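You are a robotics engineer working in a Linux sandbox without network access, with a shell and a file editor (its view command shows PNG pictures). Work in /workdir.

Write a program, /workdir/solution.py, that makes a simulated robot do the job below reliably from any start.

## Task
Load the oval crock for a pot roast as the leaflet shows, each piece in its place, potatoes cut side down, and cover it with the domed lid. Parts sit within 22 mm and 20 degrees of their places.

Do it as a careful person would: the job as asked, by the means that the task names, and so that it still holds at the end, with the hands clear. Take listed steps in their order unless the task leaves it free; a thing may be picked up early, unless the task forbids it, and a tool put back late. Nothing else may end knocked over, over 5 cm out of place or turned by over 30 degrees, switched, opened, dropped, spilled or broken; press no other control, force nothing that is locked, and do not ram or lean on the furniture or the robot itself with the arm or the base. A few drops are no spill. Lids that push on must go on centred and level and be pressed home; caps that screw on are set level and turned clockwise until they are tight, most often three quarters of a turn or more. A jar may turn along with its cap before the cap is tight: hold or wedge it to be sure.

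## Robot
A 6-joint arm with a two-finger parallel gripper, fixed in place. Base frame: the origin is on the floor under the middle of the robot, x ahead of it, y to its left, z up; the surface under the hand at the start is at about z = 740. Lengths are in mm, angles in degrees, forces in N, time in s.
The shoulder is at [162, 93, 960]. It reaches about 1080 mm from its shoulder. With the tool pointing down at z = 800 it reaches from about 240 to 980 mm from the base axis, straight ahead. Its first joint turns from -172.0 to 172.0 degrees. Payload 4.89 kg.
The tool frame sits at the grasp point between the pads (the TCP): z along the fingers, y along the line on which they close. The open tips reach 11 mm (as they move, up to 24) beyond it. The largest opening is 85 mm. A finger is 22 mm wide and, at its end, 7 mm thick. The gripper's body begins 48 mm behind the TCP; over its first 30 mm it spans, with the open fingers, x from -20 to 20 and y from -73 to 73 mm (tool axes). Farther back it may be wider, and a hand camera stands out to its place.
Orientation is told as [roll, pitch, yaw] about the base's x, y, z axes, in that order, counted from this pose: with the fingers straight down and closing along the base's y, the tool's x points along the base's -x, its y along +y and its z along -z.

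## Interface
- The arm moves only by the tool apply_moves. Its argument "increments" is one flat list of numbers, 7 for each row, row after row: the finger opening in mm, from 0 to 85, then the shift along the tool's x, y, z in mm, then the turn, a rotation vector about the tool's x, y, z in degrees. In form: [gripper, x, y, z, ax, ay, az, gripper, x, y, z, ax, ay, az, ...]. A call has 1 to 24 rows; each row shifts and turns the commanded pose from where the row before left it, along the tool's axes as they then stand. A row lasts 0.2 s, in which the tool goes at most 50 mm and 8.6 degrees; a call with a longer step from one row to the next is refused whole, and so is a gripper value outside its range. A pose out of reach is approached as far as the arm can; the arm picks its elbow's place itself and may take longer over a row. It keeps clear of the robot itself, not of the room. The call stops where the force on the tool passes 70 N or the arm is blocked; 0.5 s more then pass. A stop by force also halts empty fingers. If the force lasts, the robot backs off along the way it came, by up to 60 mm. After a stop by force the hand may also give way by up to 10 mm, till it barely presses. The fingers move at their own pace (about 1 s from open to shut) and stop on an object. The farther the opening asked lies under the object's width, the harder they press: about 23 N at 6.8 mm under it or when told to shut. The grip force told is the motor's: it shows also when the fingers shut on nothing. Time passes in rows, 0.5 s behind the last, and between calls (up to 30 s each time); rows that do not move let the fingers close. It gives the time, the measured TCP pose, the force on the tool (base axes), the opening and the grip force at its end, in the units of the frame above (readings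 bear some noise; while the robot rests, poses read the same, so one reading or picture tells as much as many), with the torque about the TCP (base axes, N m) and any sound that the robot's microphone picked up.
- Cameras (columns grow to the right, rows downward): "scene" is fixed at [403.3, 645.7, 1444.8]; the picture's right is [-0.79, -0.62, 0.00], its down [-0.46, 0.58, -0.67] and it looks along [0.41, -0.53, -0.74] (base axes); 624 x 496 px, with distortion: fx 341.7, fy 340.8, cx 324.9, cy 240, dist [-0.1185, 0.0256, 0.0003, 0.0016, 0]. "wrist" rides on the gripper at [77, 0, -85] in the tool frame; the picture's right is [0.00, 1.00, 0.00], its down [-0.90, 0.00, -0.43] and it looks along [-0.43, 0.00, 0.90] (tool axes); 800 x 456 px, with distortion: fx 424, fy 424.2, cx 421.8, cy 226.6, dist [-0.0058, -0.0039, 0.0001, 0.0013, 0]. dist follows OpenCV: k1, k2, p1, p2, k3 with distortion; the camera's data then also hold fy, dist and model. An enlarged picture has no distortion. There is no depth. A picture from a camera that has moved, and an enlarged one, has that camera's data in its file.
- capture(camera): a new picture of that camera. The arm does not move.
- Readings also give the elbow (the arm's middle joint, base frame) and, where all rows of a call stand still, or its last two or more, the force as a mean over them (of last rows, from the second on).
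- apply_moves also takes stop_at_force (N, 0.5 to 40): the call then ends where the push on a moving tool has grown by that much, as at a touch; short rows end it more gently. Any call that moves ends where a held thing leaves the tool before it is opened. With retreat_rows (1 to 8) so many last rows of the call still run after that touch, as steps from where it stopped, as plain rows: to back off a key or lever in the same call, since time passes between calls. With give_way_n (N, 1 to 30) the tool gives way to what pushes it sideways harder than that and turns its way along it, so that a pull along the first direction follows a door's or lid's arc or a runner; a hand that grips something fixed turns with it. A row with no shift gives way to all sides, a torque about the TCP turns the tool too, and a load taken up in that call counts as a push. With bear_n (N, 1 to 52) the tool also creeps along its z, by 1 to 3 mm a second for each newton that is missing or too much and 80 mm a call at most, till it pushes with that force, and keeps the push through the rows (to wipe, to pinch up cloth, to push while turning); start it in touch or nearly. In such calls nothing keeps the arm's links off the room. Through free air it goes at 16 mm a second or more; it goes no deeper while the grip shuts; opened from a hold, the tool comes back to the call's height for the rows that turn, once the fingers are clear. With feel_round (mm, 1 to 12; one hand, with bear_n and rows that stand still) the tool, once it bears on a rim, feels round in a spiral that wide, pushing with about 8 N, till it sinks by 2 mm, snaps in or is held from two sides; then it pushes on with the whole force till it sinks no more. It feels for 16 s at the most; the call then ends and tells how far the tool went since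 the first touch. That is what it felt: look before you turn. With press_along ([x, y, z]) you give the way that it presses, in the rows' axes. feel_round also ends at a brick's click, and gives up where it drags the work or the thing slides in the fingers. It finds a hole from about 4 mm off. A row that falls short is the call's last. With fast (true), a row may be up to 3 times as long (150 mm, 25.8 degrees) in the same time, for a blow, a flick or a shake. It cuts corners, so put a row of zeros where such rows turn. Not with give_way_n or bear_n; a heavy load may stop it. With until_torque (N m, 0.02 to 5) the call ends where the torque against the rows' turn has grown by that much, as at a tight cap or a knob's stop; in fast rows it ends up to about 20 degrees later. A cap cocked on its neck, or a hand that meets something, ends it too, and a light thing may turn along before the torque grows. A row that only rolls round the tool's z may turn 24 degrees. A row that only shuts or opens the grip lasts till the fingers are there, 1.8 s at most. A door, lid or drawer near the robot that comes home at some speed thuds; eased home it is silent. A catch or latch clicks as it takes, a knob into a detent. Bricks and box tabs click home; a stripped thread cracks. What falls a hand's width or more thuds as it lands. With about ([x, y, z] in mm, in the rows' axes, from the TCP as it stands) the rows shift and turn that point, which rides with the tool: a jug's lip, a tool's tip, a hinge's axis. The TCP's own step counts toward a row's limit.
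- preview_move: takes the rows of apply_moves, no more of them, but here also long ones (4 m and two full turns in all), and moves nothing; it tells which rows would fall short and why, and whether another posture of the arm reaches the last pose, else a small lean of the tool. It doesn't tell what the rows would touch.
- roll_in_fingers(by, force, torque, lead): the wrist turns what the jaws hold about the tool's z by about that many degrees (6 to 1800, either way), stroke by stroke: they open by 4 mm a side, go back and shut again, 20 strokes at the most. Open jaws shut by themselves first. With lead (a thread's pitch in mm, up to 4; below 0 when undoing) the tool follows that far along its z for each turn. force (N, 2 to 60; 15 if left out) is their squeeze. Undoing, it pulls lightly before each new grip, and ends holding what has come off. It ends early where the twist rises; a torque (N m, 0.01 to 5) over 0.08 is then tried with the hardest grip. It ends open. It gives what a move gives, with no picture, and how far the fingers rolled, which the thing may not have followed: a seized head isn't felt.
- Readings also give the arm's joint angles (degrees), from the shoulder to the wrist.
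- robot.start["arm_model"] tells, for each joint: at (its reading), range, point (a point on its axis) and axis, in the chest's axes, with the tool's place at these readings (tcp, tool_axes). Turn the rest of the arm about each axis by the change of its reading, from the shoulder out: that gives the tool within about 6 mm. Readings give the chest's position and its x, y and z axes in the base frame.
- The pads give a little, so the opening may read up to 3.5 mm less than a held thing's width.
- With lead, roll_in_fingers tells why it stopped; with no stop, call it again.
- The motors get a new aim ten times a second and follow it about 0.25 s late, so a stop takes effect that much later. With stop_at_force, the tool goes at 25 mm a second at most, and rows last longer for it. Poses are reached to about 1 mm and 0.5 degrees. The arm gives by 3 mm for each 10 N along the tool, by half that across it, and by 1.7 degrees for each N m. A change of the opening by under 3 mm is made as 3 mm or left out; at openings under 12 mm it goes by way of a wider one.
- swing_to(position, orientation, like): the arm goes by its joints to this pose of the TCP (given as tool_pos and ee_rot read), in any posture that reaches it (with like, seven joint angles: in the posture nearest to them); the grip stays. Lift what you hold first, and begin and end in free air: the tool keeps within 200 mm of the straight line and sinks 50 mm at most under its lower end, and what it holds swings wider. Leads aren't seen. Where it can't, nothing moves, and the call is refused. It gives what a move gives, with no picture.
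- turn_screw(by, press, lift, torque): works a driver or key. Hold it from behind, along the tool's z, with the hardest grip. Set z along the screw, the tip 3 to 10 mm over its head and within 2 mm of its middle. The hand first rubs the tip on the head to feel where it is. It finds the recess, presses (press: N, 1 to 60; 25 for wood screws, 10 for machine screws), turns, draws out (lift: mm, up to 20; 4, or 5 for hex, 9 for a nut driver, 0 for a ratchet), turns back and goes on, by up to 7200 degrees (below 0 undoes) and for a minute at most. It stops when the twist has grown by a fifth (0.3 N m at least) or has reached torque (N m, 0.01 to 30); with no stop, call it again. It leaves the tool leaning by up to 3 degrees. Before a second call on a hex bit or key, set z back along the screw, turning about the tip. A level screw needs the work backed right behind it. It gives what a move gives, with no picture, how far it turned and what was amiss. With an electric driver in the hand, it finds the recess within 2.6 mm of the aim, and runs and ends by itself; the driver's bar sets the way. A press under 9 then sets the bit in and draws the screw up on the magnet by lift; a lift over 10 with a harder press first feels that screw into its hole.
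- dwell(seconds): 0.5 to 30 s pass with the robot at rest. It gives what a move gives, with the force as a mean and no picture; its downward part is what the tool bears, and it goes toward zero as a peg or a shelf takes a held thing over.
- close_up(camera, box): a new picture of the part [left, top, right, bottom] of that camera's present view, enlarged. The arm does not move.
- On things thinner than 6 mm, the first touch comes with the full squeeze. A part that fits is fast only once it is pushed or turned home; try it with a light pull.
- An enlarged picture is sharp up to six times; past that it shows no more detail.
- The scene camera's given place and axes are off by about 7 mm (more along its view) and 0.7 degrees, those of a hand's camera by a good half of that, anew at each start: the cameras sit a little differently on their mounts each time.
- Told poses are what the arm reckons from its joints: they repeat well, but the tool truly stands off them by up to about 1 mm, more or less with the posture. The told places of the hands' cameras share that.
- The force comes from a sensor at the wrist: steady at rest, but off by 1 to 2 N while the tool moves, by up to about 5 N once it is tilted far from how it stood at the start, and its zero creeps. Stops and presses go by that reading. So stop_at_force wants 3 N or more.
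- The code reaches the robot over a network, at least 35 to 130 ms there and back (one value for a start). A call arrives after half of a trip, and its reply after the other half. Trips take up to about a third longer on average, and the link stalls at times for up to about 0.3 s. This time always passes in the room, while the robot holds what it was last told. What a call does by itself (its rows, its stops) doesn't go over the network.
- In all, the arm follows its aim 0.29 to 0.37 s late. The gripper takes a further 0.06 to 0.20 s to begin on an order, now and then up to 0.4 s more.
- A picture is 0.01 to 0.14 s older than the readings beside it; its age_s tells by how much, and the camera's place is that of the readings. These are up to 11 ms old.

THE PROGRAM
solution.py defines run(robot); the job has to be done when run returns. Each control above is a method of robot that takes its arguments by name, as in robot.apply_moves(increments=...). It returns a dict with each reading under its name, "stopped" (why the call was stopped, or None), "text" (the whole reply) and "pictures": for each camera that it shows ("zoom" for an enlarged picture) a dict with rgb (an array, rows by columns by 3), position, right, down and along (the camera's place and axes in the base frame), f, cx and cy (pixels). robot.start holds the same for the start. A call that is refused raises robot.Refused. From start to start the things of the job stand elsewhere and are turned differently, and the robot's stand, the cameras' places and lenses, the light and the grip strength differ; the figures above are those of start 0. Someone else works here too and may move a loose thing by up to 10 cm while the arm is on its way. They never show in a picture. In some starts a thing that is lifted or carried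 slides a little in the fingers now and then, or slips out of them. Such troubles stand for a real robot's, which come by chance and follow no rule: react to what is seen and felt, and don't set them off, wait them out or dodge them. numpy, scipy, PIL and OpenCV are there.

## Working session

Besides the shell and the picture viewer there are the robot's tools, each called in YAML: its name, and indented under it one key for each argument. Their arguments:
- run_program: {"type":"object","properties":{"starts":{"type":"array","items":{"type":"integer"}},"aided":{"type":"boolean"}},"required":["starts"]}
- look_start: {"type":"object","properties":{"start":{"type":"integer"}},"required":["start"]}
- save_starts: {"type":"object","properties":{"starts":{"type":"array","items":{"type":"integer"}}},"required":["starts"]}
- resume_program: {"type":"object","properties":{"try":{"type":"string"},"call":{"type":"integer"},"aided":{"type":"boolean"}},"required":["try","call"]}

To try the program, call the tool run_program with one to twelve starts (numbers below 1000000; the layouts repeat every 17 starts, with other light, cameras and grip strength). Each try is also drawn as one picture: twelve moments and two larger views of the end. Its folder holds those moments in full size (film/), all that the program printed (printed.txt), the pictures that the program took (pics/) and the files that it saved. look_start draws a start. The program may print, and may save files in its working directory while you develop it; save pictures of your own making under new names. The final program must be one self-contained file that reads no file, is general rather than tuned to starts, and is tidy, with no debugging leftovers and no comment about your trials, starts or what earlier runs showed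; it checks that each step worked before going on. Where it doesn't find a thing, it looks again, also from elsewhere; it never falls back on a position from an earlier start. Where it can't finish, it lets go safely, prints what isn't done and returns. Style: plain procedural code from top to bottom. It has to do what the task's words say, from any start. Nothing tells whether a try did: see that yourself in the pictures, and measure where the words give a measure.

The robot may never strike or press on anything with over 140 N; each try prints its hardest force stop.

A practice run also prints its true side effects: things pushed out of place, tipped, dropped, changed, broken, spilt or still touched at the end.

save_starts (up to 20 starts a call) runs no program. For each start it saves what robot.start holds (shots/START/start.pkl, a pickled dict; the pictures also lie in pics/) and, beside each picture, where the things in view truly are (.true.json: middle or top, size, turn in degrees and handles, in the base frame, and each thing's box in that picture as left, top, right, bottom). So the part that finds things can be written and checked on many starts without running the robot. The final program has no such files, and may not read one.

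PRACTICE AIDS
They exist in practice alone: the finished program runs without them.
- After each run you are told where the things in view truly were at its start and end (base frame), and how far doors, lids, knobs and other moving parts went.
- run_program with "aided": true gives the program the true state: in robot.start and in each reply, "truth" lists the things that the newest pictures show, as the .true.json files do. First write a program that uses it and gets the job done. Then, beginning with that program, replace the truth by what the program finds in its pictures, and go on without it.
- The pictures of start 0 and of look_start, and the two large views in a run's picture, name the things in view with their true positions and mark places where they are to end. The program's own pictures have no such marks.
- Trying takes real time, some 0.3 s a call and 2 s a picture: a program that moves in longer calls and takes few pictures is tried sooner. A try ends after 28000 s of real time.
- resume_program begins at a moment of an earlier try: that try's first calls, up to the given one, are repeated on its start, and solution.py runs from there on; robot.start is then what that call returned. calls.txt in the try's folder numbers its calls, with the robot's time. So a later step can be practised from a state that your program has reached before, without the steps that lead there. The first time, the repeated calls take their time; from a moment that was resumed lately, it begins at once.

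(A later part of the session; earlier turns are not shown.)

```bash
cd /workdir && sed -n 1,560p solution.py
```

```text
"""Load the oval crock for a pot roast as its leaflet shows, and cover it.

Things are found with the hand camera, by fitting the outline of each one's known shape to
several pictures. Grips and set-downs are chosen among many tool orientations, by the arm's
reach and by the room that the hand has over a height map of the table.
Lengths are in mm and angles in degrees. A pose is [x, y, z, roll, pitch, yaw].
"""
from functools import lru_cache

import cv2
import numpy as np
from scipy import ndimage
from scipy.spatial import ConvexHull
from scipy.spatial.transform import Rotation

TABLE = 740.0
FLOOR = TABLE + 6                      # the crock's floor
SEAT = TABLE + 60                      # where the lid rests on it
KNOB = 35.5                            # from the lid's middle up to its knob's
UP = np.array([0.0, 0.0, 1.0])

# The leaflet's steps: each kind's places as (along, across, turn), from the crock's middle.
STEPS = {
    "onion": [(0, 0, 0), (-61, 0, 0), (61, 0, 0)],
    "roast": [(0, 0, 0)],
    "potato": [(u, side * v, 0) for u, v in ((0, 80), (-88, 61), (88, 61)) for side in (1, -1)],
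    "carrot": [(u, v, 0) for u in (-46, 46) for v in (-79.5, 79.5)],
    "celery": [(-115.5, 0, 90), (115.5, 0, 90)],
    "herbs": [(0, 0, 90)],
    "butter": [(-45, 0, 0), (45, 0, 0)],
    "lid": [(0, 0, 0)],
}
ON_ROAST = ("herbs", "butter")
# How a piece may come to lie after a fall: its kind, and how far it has rolled about its own x.
TUMBLES = {"upturned potato": ("potato", 180), "upended potato": ("potato", 90), "upturned celery": ("celery", 180),
           "rolled carrot": ("carrot", 90), "rolled herbs": ("herbs", 90), "upended butter": ("butter", 90)}
# The turn after which a thing looks the same; round ones are left out.
PERIODS = {"roast": 180, "celery": 180, "herbs": 180, "butter": 90, "lid": 180, "upended potato": 360,
           "upturned celery": 180, "rolled carrot": 180, "rolled herbs": 180, "upended butter": 180}


# ---------------------------------------------------------------- geometry

def unit(v):
    return v / np.maximum(np.linalg.norm(v, axis=-1, keepdims=True), 1e-9)


def turn(vector):
    return Rotation.from_rotvec(vector, degrees=True).as_matrix()


def heading(axes):
    return np.degrees(np.arctan2(axes[..., 1, 0], axes[..., 0, 0]))


def angle_of(cosine):
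    return np.degrees(np.arccos(np.clip(cosine, -1, 1)))


def wrap(angle, period=360):
    return (angle + period / 2) % period - period / 2


def lathe(profile, longer=0.0, count=32):
    """Points of a round or oval body, from the (radius, height) pairs of its profile."""
    a = np.linspace(0, 2 * np.pi, count, endpoint=False)
    return np.vstack([np.c_[(r + longer) * np.cos(a), r * np.sin(a), np.full(count, z)] for r, z in profile])


def slab(length, width, heights, corner=0.5):
    """Points of a rectangle with round corners, at each of the heights."""
    a = np.radians(np.arange(7.5, 360, 15))
    x = np.sign(np.cos(a)) * (length / 2 - corner) + corner * np.cos(a)
    y = np.sign(np.sin(a)) * (width / 2 - corner) + corner * np.sin(a)
    return np.vstack([np.c_[x, y, np.full(len(a), z)] for z in heights])


def loaf(stations, width, height, power=1.0):
    """Points of a body along x, from (x, relative size) pairs; a power under 1 makes it squarer."""
    a = np.linspace(0, 2 * np.pi, 24, endpoint=False)
    y, z = (np.sign(c) * np.abs(c) ** power / 2 for c in (np.cos(a), np.sin(a)))
    return np.vstack([np.c_[np.full(len(a), side * x), s * width * y, s * height * z]
                      for x, s in stations for side in (-1, 1)])


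DOME = np.radians(np.arange(0, 91, 15))
ARCH = np.radians(np.arange(0, 181, 20))
SHAPES = {
    "onion": lathe([(27.3, -8), (27.3, 8)]),
    "roast": loaf([(10, 1), (35, .97), (58, .88), (76, .72), (86, .5), (91, .2)], 69, 58, .8),
    "potato": lathe([(20.7, -11.5), *zip(20.7 * np.cos(DOME), 20.7 * np.sin(DOME) - 9.2)]),
    "carrot": lathe([(15.6, -10), (15.6, 7), (12.5, 10)]),
    "celery": np.array([[x, 13.3 * np.cos(a), 16 * np.sin(a) - 8] for x in (-26, 26) for a in ARCH]),
    "herbs": loaf([(19, 1), (28, .6)], 22, 15),
    "butter": slab(28, 28, (-7, 7)),
    "lid": lathe([(138.5, -43.5), (138.5, -36), (105, -16), (60, -1), (20, 4)], 27.5, 64),
    "knob": lathe([(20, -7), (20, 5), (17, 8)]),
    "crock": lathe([(122, -36), (148.3, 26), (148.3, 31.7)], 29.5, 64),
    "board": slab(390, 300, (-5, 5), 15),
    "tray": slab(280, 110, (-5, 5), 15),
    "leaflet": np.array([[x, y + .55 * z, z] for x in (-215, 215) for y in (0, 3) for z in (0, 265)]),
}
SHAPES.update({name: SHAPES[kind] @ turn([roll, 0, 0]).T for name, (kind, roll) in TUMBLES.items()})
# The edges that the camera sees best, where these are not the shape's own outline.
OUTLINES = {
    "lid": lathe([(138.5, -43.5), (138.5, -38)], 27.5, 64),
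    "leaflet": np.array([[x, .55 * z, z] for x in (-215, 215) for z in (0, 130)]),
    "upturned potato": lathe([(19.3, 11.5)]),
}
# The room that a thing takes, where that is more than its shape.
SOLIDS = {
    "crock": lathe([(124, -36), (149, 24), (149, 35)], 29, 64),
    "handles": slab(428, 94, (22, 32), 15),
    "lid": np.vstack([SHAPES["lid"], SHAPES["knob"] + KNOB * UP]),
}
# Mixes of the channels (red, warm, light) in which a thing stands out from what lies round it.
MIXES = {
    "onion": [(-1.5, -1, .3)],
    "roast": [(-.6, 0, 0), (.3, .5, 0)],
    "potato": [(.6, 0, 0), (-.6, 0, 0)],
    "carrot": [(.3, .4, 0)],
    "celery": [(-.6, 0, 0)],
    "herbs": [(-.9, 0, 0)],
    "butter": [(-1.2, 0, 0)],
    "lid": [(0, -1, 0), (0, 0, .3)],
    "knob": [(0, -.5, -.15)],
    "crock": [(0, -.5, -.15)],
    "board": [(-1, -.7, .25)],
    "tray": [(.5, 0, 0)],
    "leaflet": [(0, -.7, .2)],
    "upturned potato": [(-1.5, -1, .3)],
    "upended potato": [(.6, 0, 0), (-.6, 0, 0), (-1.5, -1, .3)],
    "upturned celery": [(-.6, 0, 0)],
    "rolled carrot": [(.3, .4, 0)],
    "rolled herbs": [(-.9, 0, 0)],
    "upended butter": [(-1.2, 0, 0)],
}
PALE = ("onion", "upturned potato")  # in the dark crock, these stand out by their light alone


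def new_thing(kind, centre, yaw=0.0):
    return {"kind": kind, "centre": np.array(centre, float), "axes": turn(yaw * UP), "views": [], "quality": 0.0}


def points_of(thing, shapes=SHAPES):
    return thing["centre"] + (shapes if thing["kind"] in shapes else SHAPES)[thing["kind"]] @ thing["axes"].T


def family(kind):
    return TUMBLES.get(kind, (kind,))[0]


def apart(thing, other):
    return np.linalg.norm(thing["centre"] - other["centre"])


def lean_of(thing):
    return angle_of(thing["axes"][2, 2])


def inside(crock, point):
    """Whether the point lies within the crock's flaring wall, or over it."""
    u, v, z = (point - crock["centre"]) @ crock["axes"]
    radius = 133 + .36 * z
    return np.hypot(u / (radius + 29), v / radius) < 1


def half_height(kind):
    return -SHAPES[kind][:, 2].min()


# ---------------------------------------------------------------- the hand

CAMERA = np.array([77.0, 0.0, -85.0])  # in the tool's frame


def tip_reach(gap):
    """How far the fingertips stand beyond the TCP at this opening."""
    return np.sqrt(57.5 ** 2 - (gap / 2 - 5.5) ** 2) - 33.3


def bar(a, b, radius, half_width, spacing):
    """Surface points of a finger link between two (y, z) points of the tool's frame."""
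    line = np.linspace(a, b, int(np.linalg.norm(np.subtract(b, a)) / spacing) + 2)
    across = np.linspace(-half_width, half_width, int(2 * half_width / spacing) + 2)
    side = radius * unit(line[-1] - line[0])[::-1] * (1, -1)
    ends = radius * unit(line[-1] - line[0])
    rim = np.vstack([line + side, line - side, line[0] - ends, line[-1] + ends])
    return np.array([[x, y, z] for x in across for y, z in rim])


def finger_parts(gap):
    """The convex parts of both fingers, each as points in the tool's frame; the pads come first."""
    face, tip = gap / 2, tip_reach(gap)
    joint = np.array([face + 7.7, tip - 44.5])
    heel = joint + (18, -6.5)
    swing = np.radians(40) - np.arcsin((face - 5.5) / 57.5)
    knuckle = np.array([30.6 + 32 * np.cos(swing - .19), -83.7 + 32 * np.sin(swing - .19)])
    pad = np.array([[x, face + y, tip - z] for x in (-11, -4, 4, 11) for y in (0, 7) for z in (0, 5, 11, 19, 28, 37)])
    parts = [pad, bar((face + 6, tip - 14), joint + (6, 4), 4, 8, 8), bar(joint, heel, 6, 13, 9),
             bar((13.2, -77.7), joint, 6, 19.5, 13), bar(heel, knuckle, 6, 14, 13)]
    return [part * (1, side, 1) for part in parts for side in (1, -1)]


BODY = np.vstack([
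    slab(30, 60, (-64,), 10), lathe([(38, -100), (38, -140), (45, -185), (60, -240)], count=16),
    [[x, y, z] for x in (-62, -45) for y in (-15, 0, 15) for z in (-80, -120)],
    CAMERA + [[x, y, z] for x in (-17, 0, 17) for y in (-17, 0, 17) for z in (2, -30)] @ turn([0, -25.5, 0]).T])


# ---------------------------------------------------------------- pictures

def camera_of(view):
    """The camera's true place and axes (as rows), by what is known of its mount."""
    mount = view["mount"]
    return view["position"] + mount[:3] @ view["axes"], turn(mount[3:]).T @ view["axes"]


def project(view, points):
    """Pixels of points in the base frame; those behind or far beside the camera land outside."""
    position, axes = camera_of(view)
    local = (points - position) @ axes.T
    depth = np.maximum(local[..., 2], 1)
    x, y = np.clip(local[..., 0] / depth, -1.6, 1.6), np.clip(local[..., 1] / depth, -1.6, 1.6)
    k1, k2, p1, p2, k3 = view["dist"]
    r = x * x + y * y
    scale = 1 + r * (k1 + r * (k2 + r * k3))
    return np.stack([view["f"] * (x * scale + 2 * p1 * x * y + p2 * (r + 2 * x * x)) + view["cx"],
                     view["fy"] * (y * scale + p1 * (r + 2 * y * y) + 2 * p2 * x * y) + view["cy"]], -1)


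def cover(view, mask, points, value):
    cv2.fillConvexPoly(mask, cv2.convexHull(np.round(project(view, points)).astype(np.int32)), value)


def make_view(picture, pose, gap, mount):
    """A picture as channels (red, warm, light), with a mask of where the fingers do not hide it.

    Wood, greys, sun and shade differ in "warm" and "light" alone, so "red" shows just the food.
    """
    view = {key: np.array(picture[key], float) for key in ("position", "f", "fy", "cx", "cy", "dist")}
    view["axes"] = unit(np.array([picture["right"], picture["down"], picture["along"]], float))
    view["mount"] = mount
    r, g, b = cv2.split(np.log(cv2.GaussianBlur(picture["rgb"].astype(np.float32), (0, 0), 1.0) + 8))
    view["channels"] = cv2.merge([(r - g) - .66 * (g - b), .5 * (r - g) + .75 * (g - b), (r + g + b) / 3])
    free = np.ones(r.shape, np.uint8)
    for part in finger_parts(gap):
        cover(view, free, pose[:3] + part @ tool_axes(pose[3:]).T, 0)
    view["free"] = cv2.erode(free, np.ones((15, 15), np.uint8) if mount.any() else np.ones((35, 35), np.uint8))
    return view


def sample(image, pixels):
    pixels = pixels.astype(np.float32)
    return cv2.remap(image, pixels[..., 0], pixels[..., 1], cv2.INTER_LINEAR, borderValue=0)


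def hidden(crock, points, eye):
    """Which of a piece's points the crock's wall or handles hide from the eye."""
    level = crock["centre"][2] + 30
    crossings = points + (eye - points) * (level - points[:, 2:]) / (eye[2] - points[:, 2:])
    u, v, _ = np.abs((crossings - crock["centre"]) @ crock["axes"]).T
    if inside(crock, points.mean(0)):
        return (points[:, 2] < level) & (np.hypot(u / 166, v / 138) > 1)
    return (points[:, 2] < level) & ((np.hypot(u / 181, v / 152) < 1) | (np.abs(np.maximum(u - 208, v - 40)) < 9))


def behind(roast, points, eye):
    """Which points the roast, taken as an ellipsoid, hides from the eye."""
    start, end = ((point - roast["centre"]) @ roast["axes"] / (98, 37, 31) for point in (points, eye))
    rays = unit(end - start)
    return np.linalg.norm(start - np.minimum((start * rays).sum(1, keepdims=True), 0) * rays, axis=1) < 1


def edge_points(thing, view, span):
    """Seek the thing's outline in a view, up to `span` to either side of where it is expected.

    Gives, for each visible outline point: the point, its outward normal, how far out the edge
    lies from it, and the edge's strength from 0 to 1.
    """
    eye, axes = camera_of(view)
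    corners = points_of(thing, OUTLINES)
    corners = corners[(corners - eye) @ axes[2] > 30]
    if len(corners) < 3:
        return np.zeros((0, 3)), np.zeros((0, 3)), np.zeros(0), np.zeros(0)
    local = (corners - eye) @ axes.T
    ring = corners[cv2.convexHull((500 * local[:, :2] / local[:, 2:]).astype(np.float32), returnPoints=False)[:, 0]]
    sides = np.roll(ring, -1, 0) - ring
    lengths = np.linalg.norm(np.cross(sides, unit(ring - eye)), axis=1) + 1e-6
    ends = np.cumsum(lengths)
    count = int(np.clip(ends[-1] / 4, 40, 200))
    at = (np.arange(count) + .5) * ends[-1] / count
    side = np.searchsorted(ends, at)
    points = ring[side] + sides[side] * (1 - (ends[side] - at) / lengths[side])[:, None]
    normals = unit(np.cross(sides[side], points - eye))
    normals *= np.sign(((points - ring.mean(0)) * normals).sum(1))[:, None]

    step = max(np.linalg.norm(points - eye, axis=1).min() / view["f"], span / 12, .4)
    offsets = step * np.arange(-int(span / step) - 3, int(span / step) + 4)
    pixels = project(view, points[:, None] + offsets[:, None] * normals[:, None])
    seen = sample(view["free"], pixels)[:, np.abs(offsets) < 3.5 * step].all(1)
    mixes, bleed = MIXES[thing["kind"]], 0
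    if thing["kind"] in COLOURS:
        seen &= ~hidden(view["world"]["crock"], points, eye)
        for roast in all_of(view["world"], "roast"):
            seen &= ~behind(roast, points, eye) | (thing["centre"][2] > roast["centre"][2])
        bleed = 1.6  # blur carries the brighter side's colour over the edge
    if thing["kind"] in PALE and inside(view["world"]["crock"], thing["centre"]):
        mixes, bleed = mixes + [(0, 0, .3)], .7
    elif thing["kind"] == "onion":  # its side is the colour of wood, so only its upper rim counts
        seen &= (points - thing["centre"]) @ thing["axes"][:, 2] > 7
    channels = sample(view["channels"], pixels)
    profile = channels @ np.transpose(mixes)
    drop = (profile[:, :-4] + profile[:, 1:-3] - profile[:, 3:-1] - profile[:, 4:]).max(2) / 2
    drop *= ndimage.minimum_filter1d(sample(view["free"], pixels), 5, axis=1)[:, 2:-2]
    offsets = offsets[2:-2]
    best = 1 + (drop * np.exp(-.4 * (offsets / span) ** 2))[:, 1:-1].argmax(1)
    before, peak, after = (drop[np.arange(count), best + i] for i in (-1, 0, 1))
    shift = offsets[best] + step * np.clip(.5 * (after - before) / np.maximum(2 * peak - before - after, 1e-6), -1, 1)
    inner, outer = (channels[np.arange(count), np.clip(best + i, 0, len(offsets) + 3), 2] for i in (-1, 5))
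    shift -= bleed * (inner - outer) * np.linalg.norm(points - eye, axis=1) / view["f"]
    strength = np.clip((peak - .03) / .05, 0, 1)
    return points[seen], normals[seen], shift[seen], strength[seen]


def equations(thing, view, span):
    """Weighted linear equations for a small shift and turn of the thing, and of the camera."""
    points, normals, shift, strength = edge_points(thing, view, span)
    eye, axes = camera_of(view)
    noise = .5 + np.linalg.norm(points - eye, axis=1) / 300
    weight = np.sqrt(strength / (1 + (shift / (.35 * span)) ** 2)) / noise / 2
    of_thing = np.c_[normals, np.radians(np.cross(points - thing["centre"], normals))]
    of_camera = -np.c_[normals @ axes.T, np.radians(np.cross(points - eye, normals)) @ axes.T]
    return of_thing * weight[:, None], of_camera * weight[:, None], shift * weight


def nudge(thing, change):
    thing["centre"] = thing["centre"] + change[:3]
    thing["axes"] = turn(change[3:]) @ thing["axes"]


def support(thing, view):
    """How many outline points the view shows, and the share of them that lie on an edge.

    Where one piece meets another, no edge need show.
    """
    points, normals, shift, strength = edge_points(thing, view, 5)
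    slack = 1.5 + np.linalg.norm(thing["centre"] - view["position"]) / 400
    shares = strength / (1 + (shift / slack) ** 4)
    if thing["kind"] in COLOURS and len(points):
        neighbours = np.zeros(view["free"].shape, np.uint8)
        for other in view["world"]["things"]:
            if other["kind"] in COLOURS and 14 < apart(other, thing) < 70:
                cover(view, neighbours, points_of(other), 1)
        shares = np.maximum(shares, .6 * sample(neighbours, project(view, points + 3 * normals)[None])[0])
    return len(points), float(shares.sum() / max(len(points), 1))


# How far a fit may stray: x, y, z and the turns about them.
FLAT = np.array([30, 30, .05, .02, .02, 20])
FREE = np.array([20, 20, 8, 12, 12, 25])


def fit(thing, views, freedom, spans=(12, 9, 6, 4, 3, 3)):
    """A copy of the thing, moved so that its outline meets the edges in the views."""
    thing, moved = dict(thing), np.zeros(6)
    for span in spans:
        matrix, vector = np.diag(freedom ** -2.0), -moved * freedom ** -2.0
        for view in views:
            rows, _, shift = equations(thing, view, span)
            matrix, vector = matrix + rows.T @ rows, vector + rows.T @ shift
        change = np.linalg.solve(matrix, vector)
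        nudge(thing, change)
        moved += change
    counts, shares = np.reshape([support(thing, view) for view in views], (-1, 2)).T
    thing["quality"] = float(counts @ shares / max(counts.sum(), 30))
    thing["views"] = [view for view, count, share in zip(views, counts, shares) if count >= 15 and share > .4]
    return thing


def best_of(things):
    return max(things, key=lambda thing: thing["quality"])


def calibrate(things, mount):
    """Find how the camera sits on its mount, so that all views of each thing agree."""
    for span in (9, 7, 5, 4, 3, 3):
        hold = np.array([2.5, 2.5, 7, .4, .4, .4]) ** -2.0
        matrix, vector, parts = np.diag(hold), -mount * hold, []
        for thing in things:
            rows, camera, shift = map(np.concatenate, zip(*[equations(thing, view, span) for view in thing["views"]]))
            freedom = FREE if thing["kind"] in COLOURS else FLAT
            own = np.linalg.solve(rows.T @ rows + np.diag(freedom ** -2.0), rows.T @ np.c_[camera, shift])
            rest = camera.T @ (np.c_[camera, shift] - rows @ own)
            matrix, vector = matrix + rest[:, :6], vector + rest[:, 6]
            parts.append(own)
        change = np.linalg.solve(matrix, vector)
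        mount += change
        for thing, own in zip(things, parts):
            nudge(thing, own[:, 6] - own[:, :6] @ change)


# ---------------------------------------------------------------- finding things

def top_view(views, points):
    """The channels at a grid of points, averaged over the views, and where any view shows them."""
    total, weights = np.zeros(points.shape, np.float32), np.zeros(points.shape[:2], np.float32)
    for view in views:
        pixels = project(view, points)
        down = np.maximum(unit(view["position"] - points)[..., 2], 0)
        weight = (ndimage.uniform_filter(sample(view["free"], pixels).astype(np.float32), 7) ** 8
                  * sample(view["free"], pixels) * down ** 8).astype(np.float32)
        total += weight[..., None] * sample(view["channels"], pixels)
        weights += weight
    return total / np.maximum(weights, 1e-9)[..., None], weights > 1e-4


def grid_round(centre, reach, cell, height):
    x, y = np.meshgrid(*(np.arange(c - reach, c + reach, cell) for c in centre[:2]))
    return np.dstack([x, y, np.full(x.shape, height)])


def find_large(kind, views, centre, reach, yaws, cell=6.0):
    """Slide a large thing's outline over the table, and fit it from where it matches best."""
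    corners = OUTLINES.get(kind, SHAPES[kind])
    level = corners[np.abs(corners[:, 0]) > np.abs(corners[:, 0]).max() - .1, 2].mean() * (kind != "leaflet")
    size = int(np.abs(corners[:, :2]).max() * 1.3 / cell) + 5
    grid = grid_round(centre, reach + size * cell, cell, centre[2] + level)
    tops = [top_view([view], grid) for view in views]
    patterns = []
    for yaw in yaws:
        filled = np.zeros((2 * size + 1, 2 * size + 1), np.float32)
        cv2.fillConvexPoly(filled, cv2.convexHull(np.int32((corners @ turn(yaw * UP).T)[:, :2] / cell + size + .5)), 1)
        patterns.append(np.dstack(np.gradient(ndimage.gaussian_filter(filled, 1))))
    fits = []
    for mix in MIXES[kind]:
        slopes, shown = np.zeros(grid.shape[:2] + (2,), np.float32), np.zeros(grid.shape[:2], np.float32)
        for channels, seen in tops:
            slope = np.dstack(np.gradient(ndimage.gaussian_filter(channels @ np.float32(mix), 1)))
            seen = ndimage.binary_erosion(seen, iterations=2)
            slopes += seen[..., None] * slope / (np.linalg.norm(slope, axis=2, keepdims=True) + .02)
            shown += seen
        slopes /= np.maximum(shown, 1)[..., None]
        starts = []
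        for yaw, pattern in zip(yaws, patterns):
            _, best, _, (column, row) = cv2.minMaxLoc(cv2.matchTemplate(slopes, pattern, cv2.TM_CCORR))
            starts.append((-best, yaw, *grid[row + size, column + size, :2]))
        fits += [fit(new_thing(kind, [x, y, centre[2]], yaw), views, FLAT, (16, 12, 9, 6, 4, 4))
                 for _, yaw, x, y in sorted(starts)[:3]]
    return best_of(fits)


# For each small piece: the ranges of its hue and its warmth, how much of the warmth counts
# as hue, and the radii of a disc that it mostly fills and of a ring that passes round it.
COLOURS = {
    "onion": ((-.17, 0), (-.15, .5), 0, 20, 35),
    "potato": ((.25, .62), (-.1, .62), 0, 14, 28),
    "carrot": ((.52, 1.5), (.55, 2), .9, 11, 24),
    "celery": ((-.8, -.25), (0, .75), 0, 17, 36),
    "herbs": ((-.45, -.1), (0, .75), 0, 17, 37),
    "butter": ((-.38, -.1), (.1, .68), 0, 10, 27),
    "upturned potato": ((-.2, 0), (-.1, .5), 0, 13, 28),
    "upended potato": ((.2, .62), (-.1, .62), 0, 9, 26),
    "upturned celery": ((-.8, -.25), (0, .75), 0, 17, 36),
    "rolled carrot": ((.52, 1.5), (.55, 2), .9, 9, 25),
    "rolled herbs": ((-.45, -.1), (0, .75), 0, 13, 37),
    "upended butter": ((-.38, -.1), (.1, .68), 0, 6, 24),
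}


def has_colour(kind, channels):
    hues, warmths, share = COLOURS[kind][:3]
    warm = channels[..., 1] + .6 * share * np.maximum(channels[..., 2] - 4.8, 0)  # glare pales a warm colour
    hue = channels[..., 0] + share * warm
    return (hues[0] < hue) & (hue < hues[1]) & (warmths[0] < warm) & (warm < warmths[1])


def coloured_as(kind, piece):
    """Whether a fitted outline is filled with the kind's colour. A potato on its edge shows its cut side too."""
    outline = points_of(piece, OUTLINES)
    core = .55 * outline + .45 * outline.mean(0)
    colours = [np.zeros((0, 3))]
    for view in piece["views"]:
        pixels = project(view, core)[None]
        colours.append(sample(view["channels"], pixels)[sample(view["free"], pixels) > 0])
    colours = np.vstack(colours)
    return len(colours) > len(core) / 2 and has_colour(kind, colours).mean() > (.2 if kind == "upended potato" else .45)


def spots(kind, grid, channels, seen):
    """Places in a top view that have the piece's colour and stand out on nearly all sides."""
    inner, outer = COLOURS[kind][3:]
    cell = grid[0, 1, 0] - grid[0, 0, 0]
    disc = cv2.getStructuringElement(cv2.MORPH_ELLIPSE, (2 * int(inner / cell) + 1,) * 2).astype(np.float32)
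    within = cv2.filter2D(channels, -1, disc / disc.sum())
    mix = np.float32(MIXES[kind][0])
    around = ndimage.gaussian_filter(channels @ mix, 2.5 / cell)
    steps = [within @ mix - np.roll(around, np.int32(np.round(outer / cell * np.array([np.sin(a), np.cos(a)]))), (0, 1))
             for a in np.radians(np.arange(0, 360, 30))]
    steps = np.abs(steps) if kind == "potato" else np.array(steps)
    score = np.sort(steps, axis=0)[3:8].mean(0) * ndimage.binary_erosion(seen, disc) * has_colour(kind, within)
    score = ndimage.gaussian_filter(score, 2 / cell)
    peaks = (score == ndimage.maximum_filter(score, int(30 / cell))) & (score > .05)
    return grid[peaks][np.argsort(-score[peaks])][:20]


# ---------------------------------------------------------------- the arm

SHOULDER = np.array([60.0, 0.0, 960.0])  # on the first joint's axis
FOLD, STRETCH = 150.0, 815.0             # the least and most from shoulder to wrist
SHORT = "the arm could not follow"


def tool_axes(angles):
    return Rotation.from_euler("xyz", angles, degrees=True).as_matrix() * (-1, 1, -1)


def posture(position, axes):
    """For tool poses: the wrist's (outward, upward) place from the shoulder, and joints 1, 5 and 6."""
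    x, z = axes[..., 0], axes[..., 2]
    hub = position - 242 * z - SHOULDER
    swing = np.arctan2(hub[..., 1], hub[..., 0]) - np.arcsin(134 / np.maximum(np.hypot(hub[..., 0], hub[..., 1]), 135))
    side = np.stack([-np.sin(swing), np.cos(swing), 0 * swing], -1)
    link = unit(np.cross(side, z))
    wrist = hub + 100 * link
    outward = wrist[..., 0] * np.cos(swing) + wrist[..., 1] * np.sin(swing)
    roll = np.arctan2((x * np.cross(z, link)).sum(-1), (x * link).sum(-1))
    return outward, wrist[..., 2], np.degrees(swing), angle_of((side * z).sum(-1)), np.degrees(roll)


def reachable(position, axes, margin=0.0):
    outward, upward, _, bend, roll = posture(position, axes)
    stretch = np.hypot(outward, upward)
    return ((FOLD + margin < stretch) & (stretch < STRETCH - margin) & (outward > 90)
            & (upward > np.where(outward > 760, -115, -65)) & (np.abs(bend - 90) < 58) & (np.abs(roll) < 168))


def crowding(position, axes):
    """Roughly how far tool poses take the arm into the room that it keeps from its own shoulder and stand."""
    outward, upward, swing, _, _ = posture(position, axes)
    ahead = np.stack([np.cos(np.radians(swing)), np.sin(np.radians(swing)), 0 * swing], -1)
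    tips, camera = (((point - SHOULDER) * ahead).sum(-1) for point in (position, position + axes @ CAMERA))
    at_shoulder = [155 - tips, 155 - camera, 175 - np.hypot(outward, upward)]
    at_stand = [np.minimum(190 - position[..., 0], 300 - np.abs(position[..., 1])),
                np.minimum(5 * (swing - 22), 310 - outward), 5 * (-100 - swing)]
    return np.maximum(np.max(at_shoulder + at_stand, axis=0), 0)


def unwrapped(pose):
    """The same pose, with the yaw that the last joint's range gives it."""
    pose = np.array(pose, float)
    _, _, swing, _, roll = posture(pose[:3], tool_axes(pose[3:]))
    pose[5] += 360 * np.round((swing - roll - pose[5]) / 360)
    return pose


def pose_of(position, axes):
    return unwrapped([*position, *Rotation.from_matrix(axes * (-1, 1, -1)).as_euler("xyz", degrees=True)])
```

```bash
cd /workdir && sed -n 560,1060p solution.py
```

```text
def raised(pose, shift):
    return pose + np.r_[shift, 0, 0, 0]


def within_reach(path):
    """The path, drawn in or pushed out where the arm could not follow it."""
    path, axes = path.copy(), tool_axes(path[:, 3:])
    for _ in range(4):
        outward, upward, swing, _, _ = posture(path[:, :3], axes)
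        least, most = (np.sqrt(np.maximum(stretch ** 2 - upward ** 2, 90 ** 2)) for stretch in (FOLD, STRETCH))
        change = np.clip(outward, least, most) - outward
        path[:, :2] += change[:, None] * np.c_[np.cos(np.radians(swing)), np.sin(np.radians(swing))]
    return path


def paced(path, step):
    """The path's poses after its first, spaced for rows of at most `step` and a matching turn."""
    axes = tool_axes(path[:, 3:])
    turns = angle_of(((axes[1:] * axes[:-1]).sum((1, 2)) - 1) / 2)
    efforts = np.maximum(np.linalg.norm(np.diff(path[:, :3], axis=0), axis=1) / step, turns / min(8, step / 4.5))
    total = np.r_[0, np.cumsum(efforts + 1e-6)]
    at = np.linspace(0, total[-1], int(total[-1]) + 2)[1:]
    return np.transpose([np.interp(at, total, column) for column in path.T])


def note(world, reply):
    world["pose"] = unwrapped([*reply["tool_pos"], *reply["ee_rot"]])
    world["gap"], world["squeeze"] = reply["finger_gap"], reply["gripper_force"]
    return reply


def follow(world, poses, **guard):
    """Pass through the poses, one to a row. Gives why the move stopped early, or None."""
    poses = np.vstack([world["pose"], poses])
    axes = tool_axes(poses[:, 3:])
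    shifts = np.einsum("nij,ni->nj", axes[:-1], np.diff(poses[:, :3], axis=0))
    turns = Rotation.from_matrix(axes[:-1].transpose(0, 2, 1) @ axes[1:]).as_rotvec(degrees=True)
    rows = np.c_[np.full(len(shifts), world["opening"]), shifts, turns]
    for first in range(0, len(rows), 24):
        reply = note(world, world["robot"].apply_moves(increments=rows[first:first + 24].ravel().tolist(), **guard))
        if reply["stopped"]:
            if "left the tool" in reply["stopped"]:
                world["held"] = None
            return reply["stopped"]
        if np.linalg.norm(world["pose"][:3] - poses[:first + 25][-1, :3]) > 12:
            return SHORT
    return None


def go_straight(world, goal, step, **guard):
    return follow(world, paced(within_reach(np.linspace(world["pose"], goal, 12)), step), **guard)


def set_fingers(world, opening):
    world["opening"] = float(np.clip(opening, 0, 85))
    follow(world, [world["pose"]] * 2)


# ---------------------------------------------------------------- the height map

CELL = 2.0
CORNER = np.array([-200.0, -1200.0])
CELLS = np.array([800, 1250])
PLUMB = np.zeros(3)


def cell_of(points):
    return np.clip((points[..., :2] - CORNER) / CELL + .5, 0, CELLS - 1).astype(np.int32)


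def height_at(heights, points):
    cells = cell_of(points)
    return heights[cells[..., 0], cells[..., 1]]


@lru_cache(maxsize=100)
def relief(kind, placing):
    """The top of a thing as a patch of the map: its cells and their heights."""
    centre, axes = np.array(placing[:3]), np.reshape(placing[3:], (3, 3))
    points = points_of({"kind": kind, "centre": centre, "axes": axes}, SOLIDS)
    cells = tuple(slice(low, high + 1) for low, high in zip(cell_of(points.min(0)), cell_of(points.max(0))))
    x, y = CORNER[:, None, None] + CELL * np.mgrid[cells]
    top, bottom = np.full(x.shape, np.inf), np.full(x.shape, -np.inf)
    for a, b, c, d in np.unique(ConvexHull(points - centre).equations.round(5), axis=0):
        level = centre[2] - (a * (x - centre[0]) + b * (y - centre[1]) + d) / (max(c, 1e-3) if c >= 0 else c)
        top, bottom = (np.minimum(top, level), bottom) if c >= 0 else (top, np.maximum(bottom, level))
    top[top < bottom] = 0
    if kind in ("crock", "handles"):
        u, v = np.moveaxis(np.dstack([x - centre[0], y - centre[1]]) @ axes[:2, :2], 2, 0)
        top = np.minimum(top, FLOOR + 5 * np.maximum(np.hypot(u * 118 / 146, v) - 116, 0))
    return cells, top


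def sheared(points, slant):
    """Points as they line up along a slant, given as the sideways run for each mm of height."""
    return points - (points[..., 2:] - TABLE) * slant


def height_map(things, slant=PLUMB):
    heights = np.full(CELLS, TABLE, np.float32)
    for thing in things:
        placing = (*sheared(thing["centre"], slant), *(thing["axes"] - np.outer(slant, thing["axes"][2])).ravel())
        for part in [thing["kind"]] + ["handles"] * (thing["kind"] == "crock"):
            cells, top = relief(part, placing)
            heights[cells] = np.maximum(heights[cells], top)
    return heights


def widened(heights, radius):
    return cv2.dilate(heights, cv2.getStructuringElement(cv2.MORPH_ELLIPSE, (2 * int(radius / CELL) + 1,) * 2))


def others(world, thing):
    return [other for other in world["things"] if other is not thing]


def obstacles(world, but=None, slant=PLUMB):
    """The height map of all but one thing. Beyond the work area, unknown things may stand."""
    heights = height_map(others(world, but), slant)
    return np.maximum(heights, np.float32(TABLE + 60 * (world["outside"] > 60)))


def mark_work_area(world):
    """Note how far each cell lies outside (or, below 0, inside) the area that the things span."""
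    corners = cell_of(np.vstack([points_of(thing) for thing in world["things"]]))
    area = world.setdefault("area", np.zeros(CELLS, np.uint8))
    cv2.fillConvexPoly(area, cv2.convexHull(corners[:, ::-1].copy()), 1)
    outside, within = (cv2.distanceTransform(mask, cv2.DIST_L2, 5) for mask in (1 - area, area))
    world["outside"] = CELL * (outside - within)


def past_bounds(world, positions, axes, margin):
    """How far the wrist comes within the margin of the work area's ends and back, where walls may stand."""
    wrist = positions - 242 * axes[..., 2] - world["origin"]
    u, v = wrist @ np.cross(UP, world["away"]), wrist @ world["away"]
    return np.maximum(np.maximum(np.abs(u + 40) - 640, v - 380) + margin, 0)


def levels_under(thing, heights, share):
    """The heights under the thing, out to that share of its size."""
    spread = np.linspace(0, share, 4)[:, None, None] * (points_of(thing) - thing["centre"])
    return height_at(heights, thing["centre"] + spread)


def set_on(thing, level):
    """A copy of the thing whose lowest point lies at that level."""
    return dict(thing, centre=thing["centre"] + (level - points_of(thing)[:, 2].min()) * UP)


# ---------------------------------------------------------------- choosing how to hold

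# The hand's orientations as [roll, pitch, yaw] in a piece's own frame.
HOLDS = np.array([[roll, pitch, yaw] for roll in (-15, -8, 0, 8, 15) for pitch in range(-75, 76, 5)
                  for yaw in np.arange(0, 360, 7.5)])
HOLD_AXES = tool_axes(HOLDS)
# For each kind: its widths across and along (0: not to be gripped so), the level of the fingertips
# from its middle, how much higher they may be, how far it may lean when it is set down, and the
# least squeeze that holds it.
GRIPS = {
    "onion": (55, 55, -6.5, 7, 17, 4),
    "roast": (67, 0, -13, 3, 6, 16),
    "potato": (41, 41, -10.3, 7, 17, 8),
    "carrot": (31, 31, -8, 9, 17, 8),
    "celery": (26, 51, -6.5, 6, 17, 3),
    "herbs": (23, 57, -6, 6, 11, 3),
    "butter": (28, 28, -5.2, 6, 11, .65),
    "lid": (40, 40, 20, 0, 1, 18),
    "upturned potato": (41, 41, -4.5, 5, 56, 8),
    "upended potato": (23, 41, -10, 8, 36, 8),
    "upturned celery": (26, 51, -6.5, 6, 51, 3),
    "rolled carrot": (20, 31, -11, 8, 26, 8),
    "rolled herbs": (15, 57, -7, 6, 26, 3),
    "upended butter": (0, 28, -10, 8, 26, .65),
}
RELEASE = 6.0  # how far over a thing's width the fingers open to let go


def approach_to(piece, slant):
    """From a grip to where the hand takes its last look: just over the piece, or clear of the crock."""
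    return 75 * (UP + slant) if slant.any() else 45 * unit(piece["axes"][:, 2] + UP)


def approaches_to(world, piece):
    """The ways in which the hand may come, as (slant, how far the pads stand aside from the piece's middle).

    It comes straight down, off the middle in the crowded crock, and at a slant under the crock's rim or handle.
    """
    crock, plain = world["crock"], [(PLUMB, 0)]
    if piece["kind"] not in COLOURS:
        return plain
    if inside(crock, piece["centre"]):
        return plain + [(PLUMB, -7), (PLUMB, 7)]
    if (height_at(widened(height_map([crock]), 8), points_of(piece)) < piece["centre"][2] + 30).all():
        return plain
    outward = unit((piece["centre"] - crock["centre"]) * (1, 1, 0))
    return plain + [(run * turn(angle * UP) @ outward, 0) for run in (.55, 1.1) for angle in range(-60, 61, 15)]


def rate_holds(world, piece, heights, spare, gripping, slant=PLUMB, aside=0):
    """Rate each hold of the piece where it stands, with the fingers open by `spare` more than it.

    The hand comes down along the slant, for which the heights are mapped.
    Gives the costs (infinite where a hold cannot be), the TCP's places and the widths gripped.
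    """
    across, along, level, slack = GRIPS[piece["kind"]][:4]
    widths = np.where(np.abs(wrap(HOLDS[:, 2], 180)) < 45, across, along)
    allowed, skews = widths > 0, 0
    if piece["kind"] in PERIODS and piece["kind"] != "lid":
        skews = np.abs(wrap(HOLDS[:, 2], 90))
        yields = piece["kind"] in TUMBLES and family(piece["kind"]) != "butter" and spare > 10
        allowed &= skews < (8 if not gripping else 16 if yields else 1)
    x, y, z = HOLD_AXES.transpose(2, 0, 1)
    tips = tip_reach(widths - 2)
    local = -(tips - 8)[:, None] * z + aside * np.cross(y, UP)
    local[:, 2] = level - tips * z[:, 2] + 11 * np.abs(x[:, 2]) + (widths / 2 + 7) * np.abs(y[:, 2])
    positions, axes = piece["centre"] + local @ piece["axes"].T, piece["axes"] @ HOLD_AXES
    allowed &= reachable(positions, axes, -2) & reachable(positions + approach_to(piece, slant), axes, -8)
    allowed &= np.abs(axes[..., 1] @ slant) < .12
    if gripping:  # both fingers have to meet the piece
        allowed &= widths * np.abs(y[:, 2]) < 2 * half_height(piece["kind"]) - 7

    needs = np.full((4, len(HOLDS)), 99.0)
    maps = [widened(heights, radius) for radius in (0, 2, 4, 8)]
    for width in set(widths[allowed]):
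        group = allowed & (widths == width)
        hand = np.vstack([BODY, *finger_parts(min(width + spare, 85)), *finger_parts(width - 2)[:2]])
        points = (positions[group, None] + hand @ axes[group].transpose(0, 2, 1)).astype(np.float32)
        cells = cell_of(sheared(points, slant) if slant.any() else points)
        needs[:, group] = [(wide[cells[..., 0], cells[..., 1]] - points[..., 2]).max(1) for wide in maps]
    slack = np.maximum(slack - .8 * widths * np.abs(y[:, 2]), 0)  # a rolled hand has one finger higher already
    lifts = np.clip(needs[1] + 1, 0, gripping * slack / (1 + np.linalg.norm(slant)))
    outward, upward, _, _, roll = posture(positions, axes)
    costs = (.04 * np.abs(HOLDS[:, 1]) + (.6 if gripping else .1) * np.abs(HOLDS[:, 0])
             + .7 * (lifts + gripping * skews) + np.array([8, 8, 4, 2]) @ np.clip((needs - lifts) / 4, 0, 1)
             + .003 * np.abs(roll) + .4 * np.maximum(np.hypot(outward, upward) - STRETCH + 10, 0)
             + .03 * np.maximum(-65 - upward, 0) + .1 * past_bounds(world, positions, axes, 40)
             + .2 * crowding(positions, axes))
    for pose in world["failed"]:
        near = np.linalg.norm(positions - pose[:3], axis=1) < 20
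        alike = (axes * tool_axes(pose[3:])).sum(-2)  # the cosines between their x, y and z
        costs += near * (8 * (angle_of(np.abs(alike[:, 1])) < 20) + 4 * (angle_of(alike.min(1)) < 12))
    costs[needs[0] - lifts > 2] = np.inf
    return costs, positions + lifts[:, None] * (UP + slant), widths


def best_pair(kind, righting, grips, releases):
    """The cheapest pair of holds that sets the piece down level and turned right: (cost, grip, release).

    In righting a tumbled piece, the holds differ by its roll.
    """
    roll, limit, count = (TUMBLES[kind][1], GRIPS[kind][4], 4000) if righting else (0, min(GRIPS[kind][4], 17), 2000)
    first, second = (np.argsort(costs)[:min(np.isfinite(costs).sum(), count)] for costs in (grips, releases))
    if not len(first) or not len(second):
        return np.inf, None, None
    cosine = np.float32(turn([roll, 0, 0])[:, 2] @ HOLD_AXES[first]) @ np.float32(HOLD_AXES[second, 2].T)
    lean = angle_of(np.abs(cosine) if family(kind) in ("carrot", "herbs", "butter") else cosine) * min(17 / limit, 1)
    costs = grips[first, None] + releases[second] + np.where(lean > min(limit, 17), np.inf, .1 * lean + .01 * lean ** 2)
    if kind in PERIODS and not righting:
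        twist = np.abs(wrap(HOLDS[first, 2, None] - HOLDS[second, 2], PERIODS[kind]))
        costs += np.where(twist > (1 if kind in ("lid", "roast") else 8), np.inf, .6 * twist)
    i, j = np.unravel_index(costs.argmin(), costs.shape)
    return costs[i, j], first[i], second[j]


def roomiest(target, heights):
    """The target, shifted a little if its neighbours crowd it."""
    shifts = np.array([[x, y, 0] for x in range(-10, 11, 2) for y in range(-10, 11, 2) if x * x + y * y <= 100])
    points = points_of(target) + shifts[:, None]
    costs = .25 * np.linalg.norm(shifts, axis=1)
    for radius, weight in ((0, 6), (2, 3), (4, 1.5), (6, .8)):
        costs += weight * np.clip((height_at(widened(heights, radius), points) - points[..., 2]).max(1) / 3, 0, 1)
    return dict(target, centre=target["centre"] + shifts[costs.argmin()])


def free_spots(world, piece, count):
    """Flat, open spots within easy reach and well apart, where a piece can be set down and gripped anew."""
    heights = height_map(others(world, piece))
    flat = (widened(heights, 2) + widened(-heights, 2) < 1) & (heights < TABLE + 12) & (np.abs(heights - FLOOR) > 1)
    room = CELL * cv2.distanceTransform(np.uint8(flat & (world["outside"] < 0)), cv2.DIST_L2, 5)
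    x, y = CORNER[:, None, None] + CELL * np.indices(CELLS)
    score = (np.minimum(room, 60) - .2 * np.maximum(np.abs(np.hypot(x - SHOULDER[0], y) - 600) - 150, 0)
             - .02 * np.hypot(x - piece["centre"][0], y - piece["centre"][1]))
    found = []
    while len(found) < count and (not found or room.flat[score.argmax()] > 35):
        best = np.unravel_index(score.argmax(), CELLS)
        found.append(np.array([x[best], y[best], heights[best]]))
        score[np.hypot(x - x[best], y - y[best]) < 120] = -np.inf
    return found


# ---------------------------------------------------------------- getting about

def carried(world):
    """The held thing as it now stands."""
    held, axes = world["held"], tool_axes(world["pose"][3:])
    return dict(held, centre=world["pose"][:3] + axes @ held["centre"], axes=axes @ held["axes"])


def take_in_hand(world, thing):
    axes = tool_axes(world["pose"][3:])
    world["held"] = dict(thing, centre=(thing["centre"] - world["pose"][:3]) @ axes, axes=axes.T @ thing["axes"])


def clear_levels(world, path, heights):
    """The least height of the TCP at each pose for the hand and its load to pass over the map."""
    bulk = [BODY, *finger_parts(world["gap"]), *finger_parts(world["opening"])]
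    bulk = np.vstack(bulk + ([points_of(world["held"])] if world["held"] else []))
    points = path[:, None, :3] + bulk @ tool_axes(path[:, 3:]).transpose(0, 2, 1)
    return path[:, 2] + (height_at(heights, points) - points[..., 2]).max(1) + 18


def route(world, goal):
    """A path from over the hand to over the goal that arches over all that stands between."""
    heights = widened(obstacles(world), 16)
    share = np.linspace(0, 1, 60)
    routes = []
    for bow in (0, 70, 150, 250, -70, -150):
        line = np.linspace(world["pose"], goal, len(share))
        if np.abs(line[:, 4]).max() > 52:  # a steep hand stands upright to turn round
            line[:, 3:] = np.transpose([np.interp(share, (0, 1 / 3, 2 / 3, 1), (a, i * a, i * b, b))
                                        for a, b, i in zip(line[0, 3:], goal[3:], (0, 0, 1))])
        line[:, :2] -= bow * np.sin(np.pi * share)[:, None] * unit(line[:, :2] - SHOULDER[:2])
        path = within_reach(line)
        for _ in range(3):
            levels = np.maximum(path[:, 2], clear_levels(world, path, heights))
            line[:, 2] = np.minimum(np.maximum.accumulate(levels), np.maximum.accumulate(levels[::-1])[::-1])
            line[:, 2] = ndimage.uniform_filter1d(ndimage.maximum_filter1d(line[:, 2], 7), 7, mode="nearest")
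            path = within_reach(line)
        crowded = crowding(path[:, :3], tool_axes(path[:, 3:])).max()
        routes.append((path[:, 2].max() + .3 * abs(bow) + 40 * (bow < 0) + 4 * crowded, bow, path))
    return min(routes)[2]


def travel(world, goal, stay_high=False):
    """Go up, over and down to the goal, or only to over it. Gives whether the hand got there.

    Where the arm cannot follow, it backs out along the way it came.
    """
    start, path = world["pose"], route(world, goal)
    step = 30 if world["held"] else 45
    legs = [np.linspace(start, path[0], 8), path] + ([] if stay_high else [np.linspace(path[-1], goal, 8)])
    legs = [paced(np.vstack([leg[:1], within_reach(leg[1:])]), step) for leg in legs]
    poses = np.vstack([np.vstack([leg, leg[-1:]]) for leg in legs])
    stopped = follow(world, poses)
    if stopped == SHORT:
        last = np.linalg.norm((poses - world["pose"]) * (1, 1, 1, 4, 4, 4), axis=1).argmin()
        follow(world, paced(np.vstack([start, poses[:last], world["pose"]])[::-1][:6], step))
    return not stopped


GAZES = np.array([[roll, pitch, yaw] for roll in range(-20, 21, 10) for pitch in range(-55, 56, 5)
                  for yaw in range(0, 360, 10)], float)


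def gaze_pose(world, point, distance, sight=-UP, across=None):
    """A pose from which the camera sees the point between and before the fingers.

    It looks as nearly along `sight` as the arm allows, with the picture's width along `across`.
    """
    axes = tool_axes(GAZES)
    rays = axes @ unit(np.array([-.32, 0, .95]))
    positions = point - distance * rays - axes @ CAMERA
    roll = posture(positions, axes)[4]
    roll_now = posture(world["pose"][:3], tool_axes(world["pose"][3:]))[4]
    costs = angle_of(rays @ unit(sight)) + .2 * np.abs(GAZES[:, 0]) + .03 * np.abs(roll - roll_now) + .03 * np.abs(roll)
    if across is not None:
        costs += .15 * angle_of(np.abs(axes[..., 1] @ across))
    costs += 1e3 * ~reachable(positions, axes, 18) + past_bounds(world, positions, axes, 110)
    costs += 3 * crowding(positions, axes)
    for pose in world["failed"]:
        costs += 30 * (np.linalg.norm(positions - pose[:3], axis=1) < 90)
    best = np.argsort(costs)[:300]
    poses = np.c_[positions, GAZES][best]
    blocked = clear_levels(world, poses, widened(obstacles(world), 30)) > poses[:, 2]
    return unwrapped(poses[(costs[best] + 200 * blocked).argmin()])


def snap(world):
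    picture = world["robot"].capture(camera="wrist")["pictures"]["wrist"]
    return dict(make_view(picture, world["pose"], world["gap"], world["mount"]), world=world)


def look_at(world, point, distance, sight=-UP, across=None):
    if not world["held"]:
        world["opening"] = 85.0
    for _ in range(2):
        pose = gaze_pose(world, point, distance, sight, across)
        if travel(world, pose):
            break
        world["failed"].append(pose)
    return snap(world)


# ---------------------------------------------------------------- keeping track of things

GOOD = .6  # the least quality of a fit that counts as seen


def all_of(world, kind):
    return [thing for thing in world["things"] if family(thing["kind"]) == kind]


def small_pieces(world):
    return [thing for thing in world["things"] if thing["kind"] in COLOURS]


def forget(world, thing):
    world["things"] = others(world, thing)


def in_crock(world, point):
    return inside(world["crock"], point)


def inward_at(world, point):
    return unit((world["crock"]["centre"] - point) * (1, 1, 0))


def on_table(world, u, v):
    """A point of the table, u to the left of the crock's first place and v behind it."""
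    return world["origin"] + u * np.cross(UP, world["away"]) + v * world["away"]


def ground_for(world, piece):
    """The height map of what a piece may lie on."""
    bases = ["board", "tray", "onion" if piece["kind"] == "roast" else "roast"]
    bases += ["crock"] * bool(in_crock(world, piece["centre"]) or piece["centre"][2] > SEAT)
    return height_map([thing for thing in world["things"] if thing["kind"] in bases])


def leans(angles, spacing):
    """Turns that lean a thing by each of the angles, toward all sides."""
    return turn([[angle * np.cos(side), angle * np.sin(side), 0] for angle in angles
                 for side in np.radians(np.arange(0, 360, spacing if angle else 360))])


LEANS = leans(range(0, 49, 3), 15)


def ways_to_rest(piece, ground):
    """How the piece would rest on uneven ground where it seems to be, and a little beside that."""
    kind = piece["kind"]
    sole = np.vstack([SHAPES[kind] * (share, share, 0) for share in np.linspace(.1, 1, 10)]) - half_height(kind) * UP
    axes = LEANS @ turn(heading(piece["axes"]) * UP)
    offsets = np.unique(sole.round(1), axis=0) @ axes.transpose(0, 2, 1)
    rim = 1.3 * offsets[0] * (1, 1, 0)
    rise = height_at(ground, piece["centre"] + rim)
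    uphill = unit((rise - rise.mean()) @ rim)
    ways = []
    for shift in (0, -2.5, 2.5, -5, 5, -8, 8):
        centre = piece["centre"] + shift * uphill
        levels = (height_at(ground, centre + offsets) - offsets[..., 2]).max(1)
        best = (levels + .5 * (1 - LEANS[:, 2, 2]) ** .5 + 99 * (LEANS[:, :, 2] @ uphill > .06)).argmin()
        ways.append(dict(piece, centre=np.r_[centre[:2], levels[best]], axes=axes[best]))
    return ways


def floats(world, piece):
    """Whether a fitted piece hangs in the air, well over all that could bear it."""
    near = [thing for thing in world["things"] if apart(thing, piece) > 15]
    return points_of(piece)[:, 2].min() > levels_under(piece, height_map(near), .6).max() + 15


def knob_of(lid):
    return dict(lid, kind="knob", centre=lid["centre"] + KNOB * lid["axes"][:, 2])


def settle_lid(world, lid, views):
    """The lid as it lies flat, or as it leans on the crock. Its rim looks like the crock's, so its knob has to show."""
    lids = [lid]
    if lid["quality"] < .9:
        knob = find_large("knob", views, np.r_[lid["centre"][:2], SEAT + 66], 280, [0], 3.0)
        tips = [turn(lean * np.cross(inward_at(world, knob["centre"]), UP)) @ turn(yaw * UP)
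                for lean in (8, 17) for yaw in range(0, 180, 30)]
        starts = [lid] + [dict(lid, centre=knob["centre"] - KNOB * axes[:, 2], axes=axes) for axes in tips]
        lids += [fit(start, views, 2 * FREE, (22, 16, 12, 9, 6, 4, 3)) for start in starts]
    for seen in lids:
        knob = fit(knob_of(seen), views, FLAT, (6, 4, 3))
        seen["quality"] = min(seen["quality"], knob["quality"] + .35) - .1 * (seen is not lid)
    return best_of(lids)


def settle(world, thing, views):
    """Fit a thing as resting on the ground, or freely if that suits the views much better."""
    kind, ground = thing["kind"], ground_for(world, thing)
    for spans in ((12, 9, 6, 4), (5, 4, 3, 3)):
        level = levels_under(thing, ground, .3).max()
        if kind == "lid":
            level = SEAT if in_crock(world, thing["centre"]) else TABLE
        thing = fit(set_on(new_thing(kind, thing["centre"], heading(thing["axes"])), level), views, FLAT, spans)
    if kind not in COLOURS:
        return settle_lid(world, thing, views) if kind == "lid" else thing
    if kind not in TUMBLES and np.ptp(levels_under(thing, ground, 1.3)) > 3:
        ways = ways_to_rest(thing, ground)
        fits = [fit(way, views, FLAT, (9, 6, 4, 3, 3)) for way in ways]
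        thing = fits[np.argmax([seen["quality"] - .005 * apart(way, seen) for way, seen in zip(ways, fits)])]
    rocks = kind == "upturned potato"  # on its round side it may lean any way
    if thing["quality"] < .9 or rocks:
        starts = [thing] + rocks * [dict(thing, centre=thing["centre"] + 6 * UP, axes=axes) for axes in leans([39], 60)]
        spans = (12, 9, 7, 5, 4, 3, 3) if len(views) > 1 else (8, 6, 4, 3, 3)
```

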